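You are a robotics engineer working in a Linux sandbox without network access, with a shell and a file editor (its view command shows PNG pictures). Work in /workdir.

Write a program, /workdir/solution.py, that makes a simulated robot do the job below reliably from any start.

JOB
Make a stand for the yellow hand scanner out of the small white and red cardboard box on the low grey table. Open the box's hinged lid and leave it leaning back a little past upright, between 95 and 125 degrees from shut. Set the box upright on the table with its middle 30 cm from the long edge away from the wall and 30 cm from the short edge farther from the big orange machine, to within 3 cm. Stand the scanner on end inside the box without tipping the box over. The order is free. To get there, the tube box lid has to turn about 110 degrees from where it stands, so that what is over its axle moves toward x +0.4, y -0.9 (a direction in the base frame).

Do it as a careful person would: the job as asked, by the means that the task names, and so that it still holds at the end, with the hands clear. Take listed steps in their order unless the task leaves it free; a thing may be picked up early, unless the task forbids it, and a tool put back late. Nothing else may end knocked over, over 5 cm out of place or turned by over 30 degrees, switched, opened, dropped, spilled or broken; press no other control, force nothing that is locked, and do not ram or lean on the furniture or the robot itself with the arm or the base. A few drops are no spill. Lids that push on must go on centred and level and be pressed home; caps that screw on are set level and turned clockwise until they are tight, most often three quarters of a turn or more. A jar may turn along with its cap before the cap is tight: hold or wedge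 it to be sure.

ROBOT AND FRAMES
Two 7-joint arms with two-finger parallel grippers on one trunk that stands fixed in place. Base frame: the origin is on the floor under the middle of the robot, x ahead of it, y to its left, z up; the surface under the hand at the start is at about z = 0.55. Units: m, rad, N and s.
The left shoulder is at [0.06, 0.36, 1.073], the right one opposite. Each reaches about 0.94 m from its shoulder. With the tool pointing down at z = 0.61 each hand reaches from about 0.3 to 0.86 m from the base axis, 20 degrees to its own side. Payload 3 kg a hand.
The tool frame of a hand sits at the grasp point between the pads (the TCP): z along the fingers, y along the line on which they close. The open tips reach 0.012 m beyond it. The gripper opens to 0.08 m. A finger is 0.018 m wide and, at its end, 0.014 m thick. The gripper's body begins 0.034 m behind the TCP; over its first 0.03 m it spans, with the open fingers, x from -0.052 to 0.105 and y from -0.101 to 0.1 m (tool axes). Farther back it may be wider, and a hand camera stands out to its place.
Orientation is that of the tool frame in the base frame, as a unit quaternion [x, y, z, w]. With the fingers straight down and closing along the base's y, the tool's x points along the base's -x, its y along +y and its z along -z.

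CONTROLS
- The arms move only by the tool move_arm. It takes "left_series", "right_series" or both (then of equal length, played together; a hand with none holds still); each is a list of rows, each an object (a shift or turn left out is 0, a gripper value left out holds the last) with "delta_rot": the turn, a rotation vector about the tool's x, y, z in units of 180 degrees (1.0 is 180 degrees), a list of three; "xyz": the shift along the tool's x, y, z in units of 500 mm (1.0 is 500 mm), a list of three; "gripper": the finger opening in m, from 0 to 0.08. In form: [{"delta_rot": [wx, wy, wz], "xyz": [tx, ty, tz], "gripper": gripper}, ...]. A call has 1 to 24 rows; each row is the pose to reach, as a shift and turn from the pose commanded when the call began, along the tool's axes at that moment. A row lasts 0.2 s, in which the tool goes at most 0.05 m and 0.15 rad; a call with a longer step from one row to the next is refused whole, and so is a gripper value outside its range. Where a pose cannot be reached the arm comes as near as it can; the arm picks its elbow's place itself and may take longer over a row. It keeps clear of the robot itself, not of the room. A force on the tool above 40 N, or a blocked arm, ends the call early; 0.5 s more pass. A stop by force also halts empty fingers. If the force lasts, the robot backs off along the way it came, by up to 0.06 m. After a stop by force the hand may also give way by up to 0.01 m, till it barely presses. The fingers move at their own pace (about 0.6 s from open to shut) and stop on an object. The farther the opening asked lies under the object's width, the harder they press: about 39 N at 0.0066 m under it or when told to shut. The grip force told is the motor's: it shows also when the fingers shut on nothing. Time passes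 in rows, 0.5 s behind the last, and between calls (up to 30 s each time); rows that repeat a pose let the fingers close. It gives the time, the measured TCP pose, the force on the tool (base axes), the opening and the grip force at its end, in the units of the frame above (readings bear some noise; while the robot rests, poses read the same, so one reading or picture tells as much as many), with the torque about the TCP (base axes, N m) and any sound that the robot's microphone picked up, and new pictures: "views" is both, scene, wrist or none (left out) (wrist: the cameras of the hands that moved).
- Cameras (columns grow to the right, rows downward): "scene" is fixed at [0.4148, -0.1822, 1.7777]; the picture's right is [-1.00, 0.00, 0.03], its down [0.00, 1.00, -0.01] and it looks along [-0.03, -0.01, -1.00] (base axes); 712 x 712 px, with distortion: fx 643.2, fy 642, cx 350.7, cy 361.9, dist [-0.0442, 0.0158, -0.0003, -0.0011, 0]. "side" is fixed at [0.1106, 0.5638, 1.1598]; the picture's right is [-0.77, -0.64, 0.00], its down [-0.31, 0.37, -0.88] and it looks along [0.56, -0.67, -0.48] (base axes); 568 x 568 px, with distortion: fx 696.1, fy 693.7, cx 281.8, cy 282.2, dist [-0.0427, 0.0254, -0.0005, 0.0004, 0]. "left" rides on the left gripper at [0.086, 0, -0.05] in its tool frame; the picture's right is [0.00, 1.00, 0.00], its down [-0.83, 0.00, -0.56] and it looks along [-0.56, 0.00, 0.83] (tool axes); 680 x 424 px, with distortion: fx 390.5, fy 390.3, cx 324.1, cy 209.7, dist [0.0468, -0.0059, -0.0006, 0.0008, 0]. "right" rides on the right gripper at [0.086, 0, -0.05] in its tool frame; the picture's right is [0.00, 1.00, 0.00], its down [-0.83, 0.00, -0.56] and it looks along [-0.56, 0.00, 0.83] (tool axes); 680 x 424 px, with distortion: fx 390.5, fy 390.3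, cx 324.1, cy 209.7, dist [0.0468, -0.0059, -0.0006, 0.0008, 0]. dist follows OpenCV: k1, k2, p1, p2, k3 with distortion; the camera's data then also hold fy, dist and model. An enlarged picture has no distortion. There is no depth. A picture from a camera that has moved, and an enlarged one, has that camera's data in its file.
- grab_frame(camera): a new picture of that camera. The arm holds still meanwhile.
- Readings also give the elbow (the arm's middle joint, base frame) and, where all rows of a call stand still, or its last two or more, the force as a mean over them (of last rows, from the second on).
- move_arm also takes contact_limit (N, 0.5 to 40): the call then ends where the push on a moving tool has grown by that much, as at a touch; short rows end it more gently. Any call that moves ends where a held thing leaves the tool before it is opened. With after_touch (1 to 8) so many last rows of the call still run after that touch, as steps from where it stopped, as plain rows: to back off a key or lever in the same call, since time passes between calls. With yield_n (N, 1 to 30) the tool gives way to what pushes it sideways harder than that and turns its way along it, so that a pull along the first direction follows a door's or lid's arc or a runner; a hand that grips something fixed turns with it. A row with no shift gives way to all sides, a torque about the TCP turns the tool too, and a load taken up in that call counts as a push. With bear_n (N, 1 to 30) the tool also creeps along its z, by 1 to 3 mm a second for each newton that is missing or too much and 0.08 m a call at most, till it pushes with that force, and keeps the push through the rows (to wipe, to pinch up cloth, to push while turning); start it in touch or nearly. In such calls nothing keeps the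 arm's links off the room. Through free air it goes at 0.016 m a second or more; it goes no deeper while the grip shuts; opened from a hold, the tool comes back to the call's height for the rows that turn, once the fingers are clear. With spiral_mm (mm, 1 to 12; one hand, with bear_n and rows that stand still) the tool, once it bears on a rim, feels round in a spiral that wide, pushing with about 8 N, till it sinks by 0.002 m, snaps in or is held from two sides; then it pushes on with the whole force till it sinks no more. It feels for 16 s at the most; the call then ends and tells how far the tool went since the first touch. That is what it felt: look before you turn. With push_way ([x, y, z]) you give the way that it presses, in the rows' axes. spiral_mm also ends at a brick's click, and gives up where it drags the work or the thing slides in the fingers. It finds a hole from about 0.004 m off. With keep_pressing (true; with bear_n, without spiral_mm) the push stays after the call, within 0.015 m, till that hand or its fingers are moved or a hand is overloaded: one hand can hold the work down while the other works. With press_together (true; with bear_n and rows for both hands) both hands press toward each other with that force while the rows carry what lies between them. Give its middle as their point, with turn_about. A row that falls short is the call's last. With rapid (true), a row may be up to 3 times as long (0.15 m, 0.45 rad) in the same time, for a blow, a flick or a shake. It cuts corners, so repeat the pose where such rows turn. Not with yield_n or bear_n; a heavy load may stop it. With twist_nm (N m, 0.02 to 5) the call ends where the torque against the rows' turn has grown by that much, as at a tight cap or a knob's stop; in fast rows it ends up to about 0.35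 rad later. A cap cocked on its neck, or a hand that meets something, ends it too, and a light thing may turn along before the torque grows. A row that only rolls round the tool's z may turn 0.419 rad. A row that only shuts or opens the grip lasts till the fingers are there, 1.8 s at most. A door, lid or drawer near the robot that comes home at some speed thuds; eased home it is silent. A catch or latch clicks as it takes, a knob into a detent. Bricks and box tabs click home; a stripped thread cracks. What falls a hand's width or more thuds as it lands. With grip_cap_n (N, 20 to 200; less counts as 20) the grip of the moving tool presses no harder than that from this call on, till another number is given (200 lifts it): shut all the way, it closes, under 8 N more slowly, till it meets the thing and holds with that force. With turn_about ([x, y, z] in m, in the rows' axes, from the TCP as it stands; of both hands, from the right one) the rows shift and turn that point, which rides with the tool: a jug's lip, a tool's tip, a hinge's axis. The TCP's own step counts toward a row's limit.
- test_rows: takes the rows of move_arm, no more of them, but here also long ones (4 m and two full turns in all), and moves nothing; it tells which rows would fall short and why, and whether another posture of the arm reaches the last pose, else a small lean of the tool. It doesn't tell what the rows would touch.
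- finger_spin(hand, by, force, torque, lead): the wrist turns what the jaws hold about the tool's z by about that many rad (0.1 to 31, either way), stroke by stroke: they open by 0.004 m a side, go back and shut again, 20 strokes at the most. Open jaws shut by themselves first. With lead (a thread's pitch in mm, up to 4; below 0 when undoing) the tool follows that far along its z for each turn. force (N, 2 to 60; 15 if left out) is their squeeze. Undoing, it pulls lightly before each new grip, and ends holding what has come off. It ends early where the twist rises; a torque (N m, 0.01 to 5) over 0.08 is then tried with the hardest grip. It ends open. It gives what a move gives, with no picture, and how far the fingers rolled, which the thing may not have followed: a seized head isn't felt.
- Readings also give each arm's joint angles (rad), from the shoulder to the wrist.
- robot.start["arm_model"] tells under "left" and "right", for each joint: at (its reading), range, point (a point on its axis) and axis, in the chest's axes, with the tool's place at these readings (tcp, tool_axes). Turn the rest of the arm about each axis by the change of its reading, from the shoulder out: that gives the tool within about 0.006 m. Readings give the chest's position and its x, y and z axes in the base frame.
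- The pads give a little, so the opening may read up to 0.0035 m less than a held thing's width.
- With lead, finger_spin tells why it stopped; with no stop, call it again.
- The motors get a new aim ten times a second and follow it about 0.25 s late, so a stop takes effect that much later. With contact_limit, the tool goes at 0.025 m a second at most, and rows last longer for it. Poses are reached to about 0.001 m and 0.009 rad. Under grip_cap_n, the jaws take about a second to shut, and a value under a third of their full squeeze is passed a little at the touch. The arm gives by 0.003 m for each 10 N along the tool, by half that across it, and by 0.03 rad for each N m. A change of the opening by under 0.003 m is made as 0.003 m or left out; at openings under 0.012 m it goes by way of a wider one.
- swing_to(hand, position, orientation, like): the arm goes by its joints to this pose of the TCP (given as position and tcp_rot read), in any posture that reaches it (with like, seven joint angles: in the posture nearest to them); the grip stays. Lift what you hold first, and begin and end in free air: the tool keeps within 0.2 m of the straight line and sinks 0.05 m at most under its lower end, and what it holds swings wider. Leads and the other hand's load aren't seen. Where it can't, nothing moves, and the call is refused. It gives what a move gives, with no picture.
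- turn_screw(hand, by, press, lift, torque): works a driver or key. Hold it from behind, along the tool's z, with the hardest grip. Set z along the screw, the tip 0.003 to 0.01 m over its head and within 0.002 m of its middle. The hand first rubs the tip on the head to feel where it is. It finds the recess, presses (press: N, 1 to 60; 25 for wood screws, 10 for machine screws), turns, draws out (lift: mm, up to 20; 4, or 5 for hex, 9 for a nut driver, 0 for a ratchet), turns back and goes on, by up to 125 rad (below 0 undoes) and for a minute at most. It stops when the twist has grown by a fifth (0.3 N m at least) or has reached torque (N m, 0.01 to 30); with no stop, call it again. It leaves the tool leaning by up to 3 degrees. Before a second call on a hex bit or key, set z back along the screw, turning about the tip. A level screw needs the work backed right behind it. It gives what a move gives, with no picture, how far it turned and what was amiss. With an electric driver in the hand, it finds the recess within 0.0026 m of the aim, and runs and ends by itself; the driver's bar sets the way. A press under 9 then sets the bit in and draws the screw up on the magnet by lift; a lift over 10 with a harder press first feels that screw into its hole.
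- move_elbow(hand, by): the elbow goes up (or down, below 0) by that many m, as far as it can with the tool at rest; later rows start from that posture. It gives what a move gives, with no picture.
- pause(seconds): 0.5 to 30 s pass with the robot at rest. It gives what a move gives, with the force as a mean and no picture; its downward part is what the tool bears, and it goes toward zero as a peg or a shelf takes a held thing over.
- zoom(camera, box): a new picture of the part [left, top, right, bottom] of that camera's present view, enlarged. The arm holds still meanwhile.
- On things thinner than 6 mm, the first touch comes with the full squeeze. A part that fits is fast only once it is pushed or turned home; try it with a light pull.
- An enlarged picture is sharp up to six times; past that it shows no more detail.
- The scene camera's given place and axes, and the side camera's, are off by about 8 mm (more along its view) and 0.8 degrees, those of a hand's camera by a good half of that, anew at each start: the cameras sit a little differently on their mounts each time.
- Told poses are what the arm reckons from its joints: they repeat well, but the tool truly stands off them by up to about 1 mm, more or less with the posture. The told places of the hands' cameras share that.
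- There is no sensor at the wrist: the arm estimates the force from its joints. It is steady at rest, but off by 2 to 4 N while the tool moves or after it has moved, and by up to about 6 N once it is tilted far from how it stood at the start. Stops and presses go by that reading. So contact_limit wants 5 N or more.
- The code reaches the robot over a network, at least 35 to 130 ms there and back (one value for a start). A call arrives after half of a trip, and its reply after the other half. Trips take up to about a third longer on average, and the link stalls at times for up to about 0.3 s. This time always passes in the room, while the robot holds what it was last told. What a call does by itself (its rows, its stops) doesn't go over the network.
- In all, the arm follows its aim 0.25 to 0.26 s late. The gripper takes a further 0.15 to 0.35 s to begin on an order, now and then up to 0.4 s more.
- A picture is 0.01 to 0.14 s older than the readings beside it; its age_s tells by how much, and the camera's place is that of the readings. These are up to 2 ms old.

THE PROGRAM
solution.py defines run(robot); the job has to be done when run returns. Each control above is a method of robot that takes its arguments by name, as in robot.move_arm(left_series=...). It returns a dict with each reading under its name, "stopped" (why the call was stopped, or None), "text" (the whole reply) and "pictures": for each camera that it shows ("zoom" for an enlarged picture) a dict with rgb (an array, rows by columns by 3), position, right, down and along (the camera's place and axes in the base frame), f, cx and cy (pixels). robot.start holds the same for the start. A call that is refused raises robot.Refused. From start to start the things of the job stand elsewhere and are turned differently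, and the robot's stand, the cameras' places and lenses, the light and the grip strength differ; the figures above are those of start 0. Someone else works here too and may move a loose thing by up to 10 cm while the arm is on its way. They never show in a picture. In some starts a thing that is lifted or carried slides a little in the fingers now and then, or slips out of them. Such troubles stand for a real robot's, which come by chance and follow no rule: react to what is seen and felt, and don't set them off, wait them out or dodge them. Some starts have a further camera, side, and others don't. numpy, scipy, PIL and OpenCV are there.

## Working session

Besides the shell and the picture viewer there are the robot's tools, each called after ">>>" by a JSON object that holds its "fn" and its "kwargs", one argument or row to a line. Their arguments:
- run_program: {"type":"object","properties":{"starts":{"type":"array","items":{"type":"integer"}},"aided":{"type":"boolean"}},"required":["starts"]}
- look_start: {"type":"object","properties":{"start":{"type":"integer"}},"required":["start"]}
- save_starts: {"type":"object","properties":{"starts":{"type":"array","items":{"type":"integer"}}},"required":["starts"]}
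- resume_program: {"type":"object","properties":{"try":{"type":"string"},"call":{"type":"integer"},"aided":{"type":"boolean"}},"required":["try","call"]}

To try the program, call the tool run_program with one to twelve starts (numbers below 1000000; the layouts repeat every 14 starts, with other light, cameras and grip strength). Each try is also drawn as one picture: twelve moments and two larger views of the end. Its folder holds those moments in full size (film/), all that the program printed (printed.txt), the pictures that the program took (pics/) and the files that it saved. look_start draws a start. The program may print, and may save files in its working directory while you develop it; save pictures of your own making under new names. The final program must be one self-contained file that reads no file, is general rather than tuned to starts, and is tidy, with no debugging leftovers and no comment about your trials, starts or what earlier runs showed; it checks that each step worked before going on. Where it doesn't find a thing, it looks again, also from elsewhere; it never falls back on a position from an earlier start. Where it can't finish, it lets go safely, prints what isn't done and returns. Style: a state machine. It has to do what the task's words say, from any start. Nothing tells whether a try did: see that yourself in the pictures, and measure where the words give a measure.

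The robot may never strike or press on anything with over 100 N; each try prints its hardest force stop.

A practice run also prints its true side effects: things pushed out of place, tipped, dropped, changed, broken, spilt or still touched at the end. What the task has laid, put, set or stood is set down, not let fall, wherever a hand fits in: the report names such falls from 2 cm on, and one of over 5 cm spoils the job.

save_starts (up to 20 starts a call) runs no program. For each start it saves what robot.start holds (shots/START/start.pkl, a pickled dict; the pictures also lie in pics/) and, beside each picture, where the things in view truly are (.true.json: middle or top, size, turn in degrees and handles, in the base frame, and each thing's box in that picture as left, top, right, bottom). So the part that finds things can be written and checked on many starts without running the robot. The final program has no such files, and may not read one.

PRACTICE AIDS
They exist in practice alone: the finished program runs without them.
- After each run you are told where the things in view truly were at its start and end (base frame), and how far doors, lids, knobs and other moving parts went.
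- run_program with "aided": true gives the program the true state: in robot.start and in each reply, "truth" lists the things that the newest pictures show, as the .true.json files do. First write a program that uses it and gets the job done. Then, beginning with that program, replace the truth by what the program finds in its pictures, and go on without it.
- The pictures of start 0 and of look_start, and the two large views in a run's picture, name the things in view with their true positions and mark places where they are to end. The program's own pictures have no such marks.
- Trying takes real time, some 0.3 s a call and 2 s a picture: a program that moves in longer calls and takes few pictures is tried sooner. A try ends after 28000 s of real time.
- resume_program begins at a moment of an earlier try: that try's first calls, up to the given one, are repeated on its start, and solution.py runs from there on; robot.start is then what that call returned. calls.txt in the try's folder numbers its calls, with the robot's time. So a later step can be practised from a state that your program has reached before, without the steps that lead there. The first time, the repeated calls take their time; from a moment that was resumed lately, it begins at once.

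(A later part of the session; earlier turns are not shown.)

```bash
cd /workdir && cat dev/ov.py; python3 dev/kin0.py | tail -42; python3 - <<'E'
import pickle
st=pickle.load(open('shots/10/start.pkl','rb'))
print(st['arm_model']['left']['range'],st['arm_model']['right']['range'])
for i in range(14):
    st=pickle.load(open(f'shots/{i}/start.pkl','rb')); print(i,st['left_position'],st['left_joint angles'],st['right_position'],st['right_joint angles'],st['chest position'])
E
cat dev/exp3.py
```

```text
import sys; sys.path.insert(0,'dev')
from kin0 import *
import cv2,json
from PIL import Image
BALLS=[(2,0,0,0.2,0.07),(3,0.0825,0.045,0.316,0.065),(3,0.0825,-0.045,0.316,0.065),(3,0.01,0,0.41,0.065),(4,0,0.01,0.49,0.06),(4,0,0.07,0.57,0.045),(4,0,0.085,0.635,0.045),(4,0,0.075,0.70,0.058),
(5,0,0,0.70,0.06),(5,-0.088,0,0.668,0.055),(5,-0.088,0,0.73,0.055),(6,-0.088,0,0.78,0.05),(6,-0.088,0.06,0.785,0.035),(6,-0.088,-0.06,0.785,0.035)]
for y in (-0.078,-0.04,0,0.04,0.078): BALLS.append((6,-0.088,y,0.907-0.062,0.03))
BALLS+= [(6,-0.088+0.089,0,0.907-0.055,0.022),(6,-0.088-0.038,0,0.907-0.068,0.02)]
def balls(c,q,sg):
    R0,t0=c.links(np.zeros(7)); R,t=c.links(np.array(q)); out=[]
    for l,x,y,z,r in BALLS:
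        P=c.pt[0]+[x,y*sg,z]; P=R0[0,l].T@(P-t0[0,l]); out.append((R[0,l]@P+t[0,l],r))
    return out
def draw(im,pic,B,s=1):
    for P,r in B:
        d=P-pic['position']; z=d@pic['along']
        if z<0.08: continue
        x,y=d@pic['right']/z,d@pic['down']/z; r2=x*x+y*y
        if r2>1.5: continue
        k=1+pic['dist'][0]*r2+pic['dist'][1]*r2*r2
        cv2.circle(im,(int(s*(pic['f']*x*k+pic['cx'])),int(s*(pic['fy']*y*k+pic['cy']))),int(s*pic['f']*r/z),(255,0,0),1)
ims=[]
for i in (0,4,6,9):
    st=pickle.load(open(f'shots/{i}/start.pkl','rb')); pic=st['pictures']['scene']; im=pic['rgb'].copy()
    for h,sg in (('left',-1),('right',1)): draw(im,pic,balls(Chain(st,h),st[h+'_joint angles'],sg))
    ims.append(im)
st=pickle.load(open(f'shots/10/start.pkl','rb'))
pic={k:np.array(v) if isinstance(v,list) else v for k,v in json.load(open('runs/004_start10/pics/069_right.json')).items()}
im=cv2.resize(np.array(Image.open('runs/004_start10/pics/069_right.png').convert('RGB')),None,fx=3,fy=3,interpolation=cv2.INTER_CUBIC)
draw(im,pic,balls(Chain(st,'left'),[0.988, 0.265, -0.51, 2.436, 0.278, 0.487, 0.246],-1),3)
Image.fromarray(np.hstack([np.vstack([np.hstack(ims[:2]),np.hstack(ims[2:])]),np.pad(im[:,650:1500],((0,1424-1272),(0,0),(0,0)))])).save('view/m.png')
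[0.674 0.033 0.639] [0.438 1.154 0.047 1.461 0.667 0.433 1.497] [ 0.019  0.    -0.021 -0.004  0.034  0.01  -0.018]
[0.674 0.017 0.64 ] [ 0.602  1.183 -0.119  1.384  0.513  0.531  1.763] [ 0.017  0.003 -0.021 -0.003  0.033  0.007 -0.016]
[ 0.683 -0.077  0.663] [ 0.829  1.422 -0.412  0.88   0.522  0.92   2.072] [-0.066 -0.027  0.132  0.01  -0.164 -0.028  0.053]
[ 0.623 -0.078  0.659] [ 0.956  1.241 -0.387  1.269  0.557  0.74   2.026] [ 0.004  0.002 -0.006 -0.001  0.008  0.002 -0.004]
[ 0.624 -0.126  0.659] [ 1.031  1.393 -0.531  1.018  0.689  0.892  2.093] [-0.071 -0.039  0.13   0.013 -0.164 -0.041  0.055]
[ 0.623 -0.128  0.659] [ 0.995  1.37  -0.459  1.026  0.607  0.866  1.316] [-0.019 -0.01   0.034  0.003 -0.043 -0.01   0.015]
left
[[ 0.06   0.36   1.073]
 [ 0.06   0.36   1.073]
 [ 0.06   0.36   1.389]
 [ 0.143  0.36   1.389]
 [ 0.06   0.36   1.773]
 [ 0.06   0.36   1.773]
 [-0.028  0.36   1.88 ]]
[[ 0.  0. -1.]
 [ 0.  1.  0.]
 [-0.  0. -1.]
 [ 0.  1.  0.]
 [-0.  0. -1.]
 [ 0.  1. -0.]
 [-0. -0. -1.]]
(array([[-0.028,  0.36 ,  1.98 ]]), array([[[ 1.,  0.,  0.],
        [-0.,  1.,  0.],
        [-0., -0.,  1.]]]))
right
[[ 0.06  -0.36   1.073]
 [ 0.06  -0.36   1.073]
 [ 0.06  -0.36   1.389]
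 [ 0.142 -0.36   1.389]
 [ 0.06  -0.36   1.773]
 [ 0.06  -0.36   1.773]
 [-0.028 -0.36   1.88 ]]
[[ 0.  0.  1.]
 [ 0.  1.  0.]
 [ 0.  0.  1.]
 [ 0.  1.  0.]
 [ 0. -0.  1.]
 [ 0.  1.  0.]
 [-0. -0.  1.]]
(array([[-0.028, -0.36 ,  1.98 ]]), array([[[ 1.,  0., -0.],
        [-0.,  1., -0.],
        [ 0.,  0.,  1.]]]))
[[-2.86234, 2.86234], [-1.72788, 1.72788], [-2.86234, 2.86234], [0.10472, 3.03687], [-2.86234, 2.86234], [-0.57596, 3.12414], [-3.64774, 2.07694]] [[-2.86234, 2.86234], [-1.72788, 1.72788], [-2.86234, 2.86234], [0.10472, 3.03687], [-2.86234, 2.86234], [-0.57596, 3.12414], [-3.64774, 2.07694]]
0 [0.5377, 0.0528, 0.899] [0.515, 0.3, 0.056, 2.154, -0.026, 0.688, 0.59] [0.4868, -0.3395, 0.8835] [0.047, 0.003, 0.002, 2.641, 0.0, 0.496, 0.052] [-0.0, -0.0001, 1.073]
1 [0.5021, 0.3107, 0.9416] [0.044, -0.098, 0.068, 2.56, 0.01, 0.679, 0.101] [0.5096, -0.1243, 0.9334] [0.396, 0.086, 0.087, 2.356, -0.012, 0.7, 0.494] [-0.0001, -0.0, 1.0728]
2 [0.5455, 0.2116, 0.9769] [0.209, 0.005, 0.087, 2.325, -0.002, 0.812, 0.297] [0.562, -0.2706, 0.8962] [0.087, 0.169, 0.087, 2.361, -0.026, 0.611, 0.197] [-0.0001, -0.0001, 1.073]
3 [0.5459, 0.2691, 0.8921] [0.106, 0.141, 0.077, 2.417, -0.019, 0.583, 0.199] [0.6299, -0.2906, 0.8931] [0.098, 0.328, 0.024, 2.131, -0.012, 0.682, 0.129] [0.0001, 0.0001, 1.073]
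4 [0.4801, 0.0691, 0.9789] [0.461, 0.012, 0.143, 2.311, -0.002, 0.817, 0.609] [0.4985, -0.4502, 0.9496] [-0.243, -0.106, 0.04, 2.545, 0.007, 0.705, -0.208] [-0.0001, 0.0, 1.0728]
5 [0.5747, 0.0407, 0.9344] [0.464, 0.335, 0.096, 1.993, -0.044, 0.815, 0.585] [0.5437, -0.4074, 0.8812] [-0.049, 0.148, -0.047, 2.447, 0.014, 0.546, -0.108] [0.0001, 0.0001, 1.0729]
6 [0.5671, 0.102, 0.8964] [0.396, 0.309, 0.075, 2.15, -0.037, 0.682, 0.496] [0.4891, -0.3395, 0.9175] [0.023, -0.08, 0.026, 2.621, 0.003, 0.6, 0.044] [-0.0001, 0.0001, 1.073]
7 [0.5034, 0.1701, 0.9323] [0.288, 0.023, 0.117, 2.443, -0.005, 0.675, 0.407] [0.4924, -0.2225, 0.899] [0.867, 0.031, -0.555, 2.552, 0.033, 0.564, 0.288] [-0.0001, -0.0001, 1.073]
8 [0.5266, 0.0323, 0.9847] [0.508, 0.164, 0.106, 2.094, -0.023, 0.883, 0.628] [0.4929, -0.456, 0.9439] [-0.262, -0.106, 0.044, 2.562, 0.007, 0.686, -0.225] [-0.0001, -0.0001, 1.0729]
9 [0.5284, 0.109, 0.9827] [0.374, 0.063, 0.119, 2.236, -0.01, 0.843, 0.499] [0.4348, -0.3524, 0.9313] [-0.058, -0.276, 0.086, 2.786, 0.04, 0.632, -0.009] [-0.0, -0.0, 1.0731]
10 [0.5248, 0.1802, 0.9682] [0.283, -0.005, 0.086, 2.365, 0.0, 0.782, 0.368] [0.5189, -0.2251, 0.979] [0.199, -0.079, 0.086, 2.421, 0.009, 0.799, 0.281] [-0.0001, 0.0001, 1.0729]
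11 [0.5601, 0.1572, 0.9156] [0.321, 0.199, 0.063, 2.253, -0.019, 0.688, 0.4] [0.4618, -0.2505, 0.984] [0.141, -0.271, 0.127, 2.609, 0.047, 0.801, 0.23] [-0.0001, -0.0001, 1.073]
12 [0.64, 0.2825, 0.9686] [0.108, 0.227, 0.024, 2.051, -0.007, 0.862, 0.138] [0.5485, -0.2905, 0.93] [0.091, 0.056, 0.051, 2.405, -0.005, 0.681, 0.148] [0.0001, 0.0001, 1.0729]
13 [0.6523, 0.1821, 0.9046] [0.188, 0.417, 0.108, 1.951, -0.063, 0.775, 0.332] [0.5479, -0.3747, 0.9812] [-0.04, -0.056, 0.01, 2.386, 0.0, 0.81, -0.03] [0.0, -0.0001, 1.0731]

def run(robot):
    b=Bot(robot)
    h='left'
    b.move('right',[([0.42,-0.45,0.9],None)])
    r=robot.start
    for tilt in (30,20,10):
        c,f,a=boxpose(r); piv=c-f*0.054
        t=np.radians(tilt)
        R=frame_zx(-UP*np.cos(t)-f*np.sin(t),-f)
        tip=R@np.array([0.009,0,0.009])
        def at(d,z): return (piv+f*d+UP*z-tip,R)
        b.move(h,[at(0.13,0.08),at(0.125,-0.012)],grip=0.05); b.state(h)
        b.move(h,[at(0.106,-0.012)],step=0.005); r=show(b,f'tilt {tilt} pushed')
        b.move(h,[at(0.106,0.0)],step=0.004); r=show(b,f'tilt {tilt} up')
        b.move(h,[at(0.104,0.012),at(0.098,0.03),at(0.09,0.045)],step=0.005); r=show(b,f'tilt {tilt} up2')
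        b.move(h,[at(0.15,0.04)],step=0.02); r=show(b,f'tilt {tilt} off')
        robot.pause(seconds=10); r=show(b,f'tilt {tilt} later')
        c,f,a=boxpose(r); piv=c-f*0.054
        b.move(h,[at(0.15,0.09),at(0.07,0.09),at(0.09,0.05),at(0.09,0.005)],step=0.02); b.move(h,[at(0.09,0.08)]); r=show(b,f'tilt {tilt} shut')
    # press and drag
    c,f,a=boxpose(r)
    R=frame_zx(-UP,-f)
    b.move(h,[(c+UP*0.05,R),(c+UP*0.018,R)],grip=0.08); b.state(h)
    r=b.move(h,[(c+UP*0.006,R)],step=0.002,contact_limit=5); b.state(h); print(r['text'])
    p,_=b.meas(h); b.cmd[h]=b.meas(h)
    r=b.move(h,[(p+[-0.06,0,0],R)],step=0.01,bear_n=4); b.state(h); show(b,'drag x'); b.cmd[h]=b.meas(h)
    p,_=b.meas(h)
    r=b.move(h,[(p+[0,-0.05,0],R)],step=0.01,bear_n=4); b.state(h); show(b,'drag y'); b.cmd[h]=b.meas(h)
    p,_=b.meas(h)
    r=b.move(h,[(p,Rot.from_rotvec(UP*-0.8).as_matrix()@R)],turn=0.08,bear_n=4); b.state(h); show(b,'turn'); b.cmd[h]=b.meas(h)
    p,R=b.meas(h)
    b.move(h,[(p+UP*0.1,R),([0.5,0.15,0.9],frame_zx(-UP,[-1,0,0]))]); show(b,'end')
    # portraits of the left hand by the right camera
    look=np.array([0,1.,0]); ang=np.arctan2(0.56,0.83)
    Rr=frame_zx(look*np.cos(ang)-UP*np.sin(ang),-UP)
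    b.swing('right',[0.5,-0.2,0.97],Rr); b.state('right')
    for yaw in (0,90,180,-90):
        b.swing('left',[0.5,0.15,0.85],Rot.from_euler('z',yaw,degrees=True).as_matrix()@frame_zx(-UP,[-1,0,0])); b.state(h)
        r=robot.grab_frame(camera='right')
        pickle.dump((r['pictures']['right'],b.meas('left'),r['left_joint angles']),open(f'portrait{yaw}.pkl','wb'))
```

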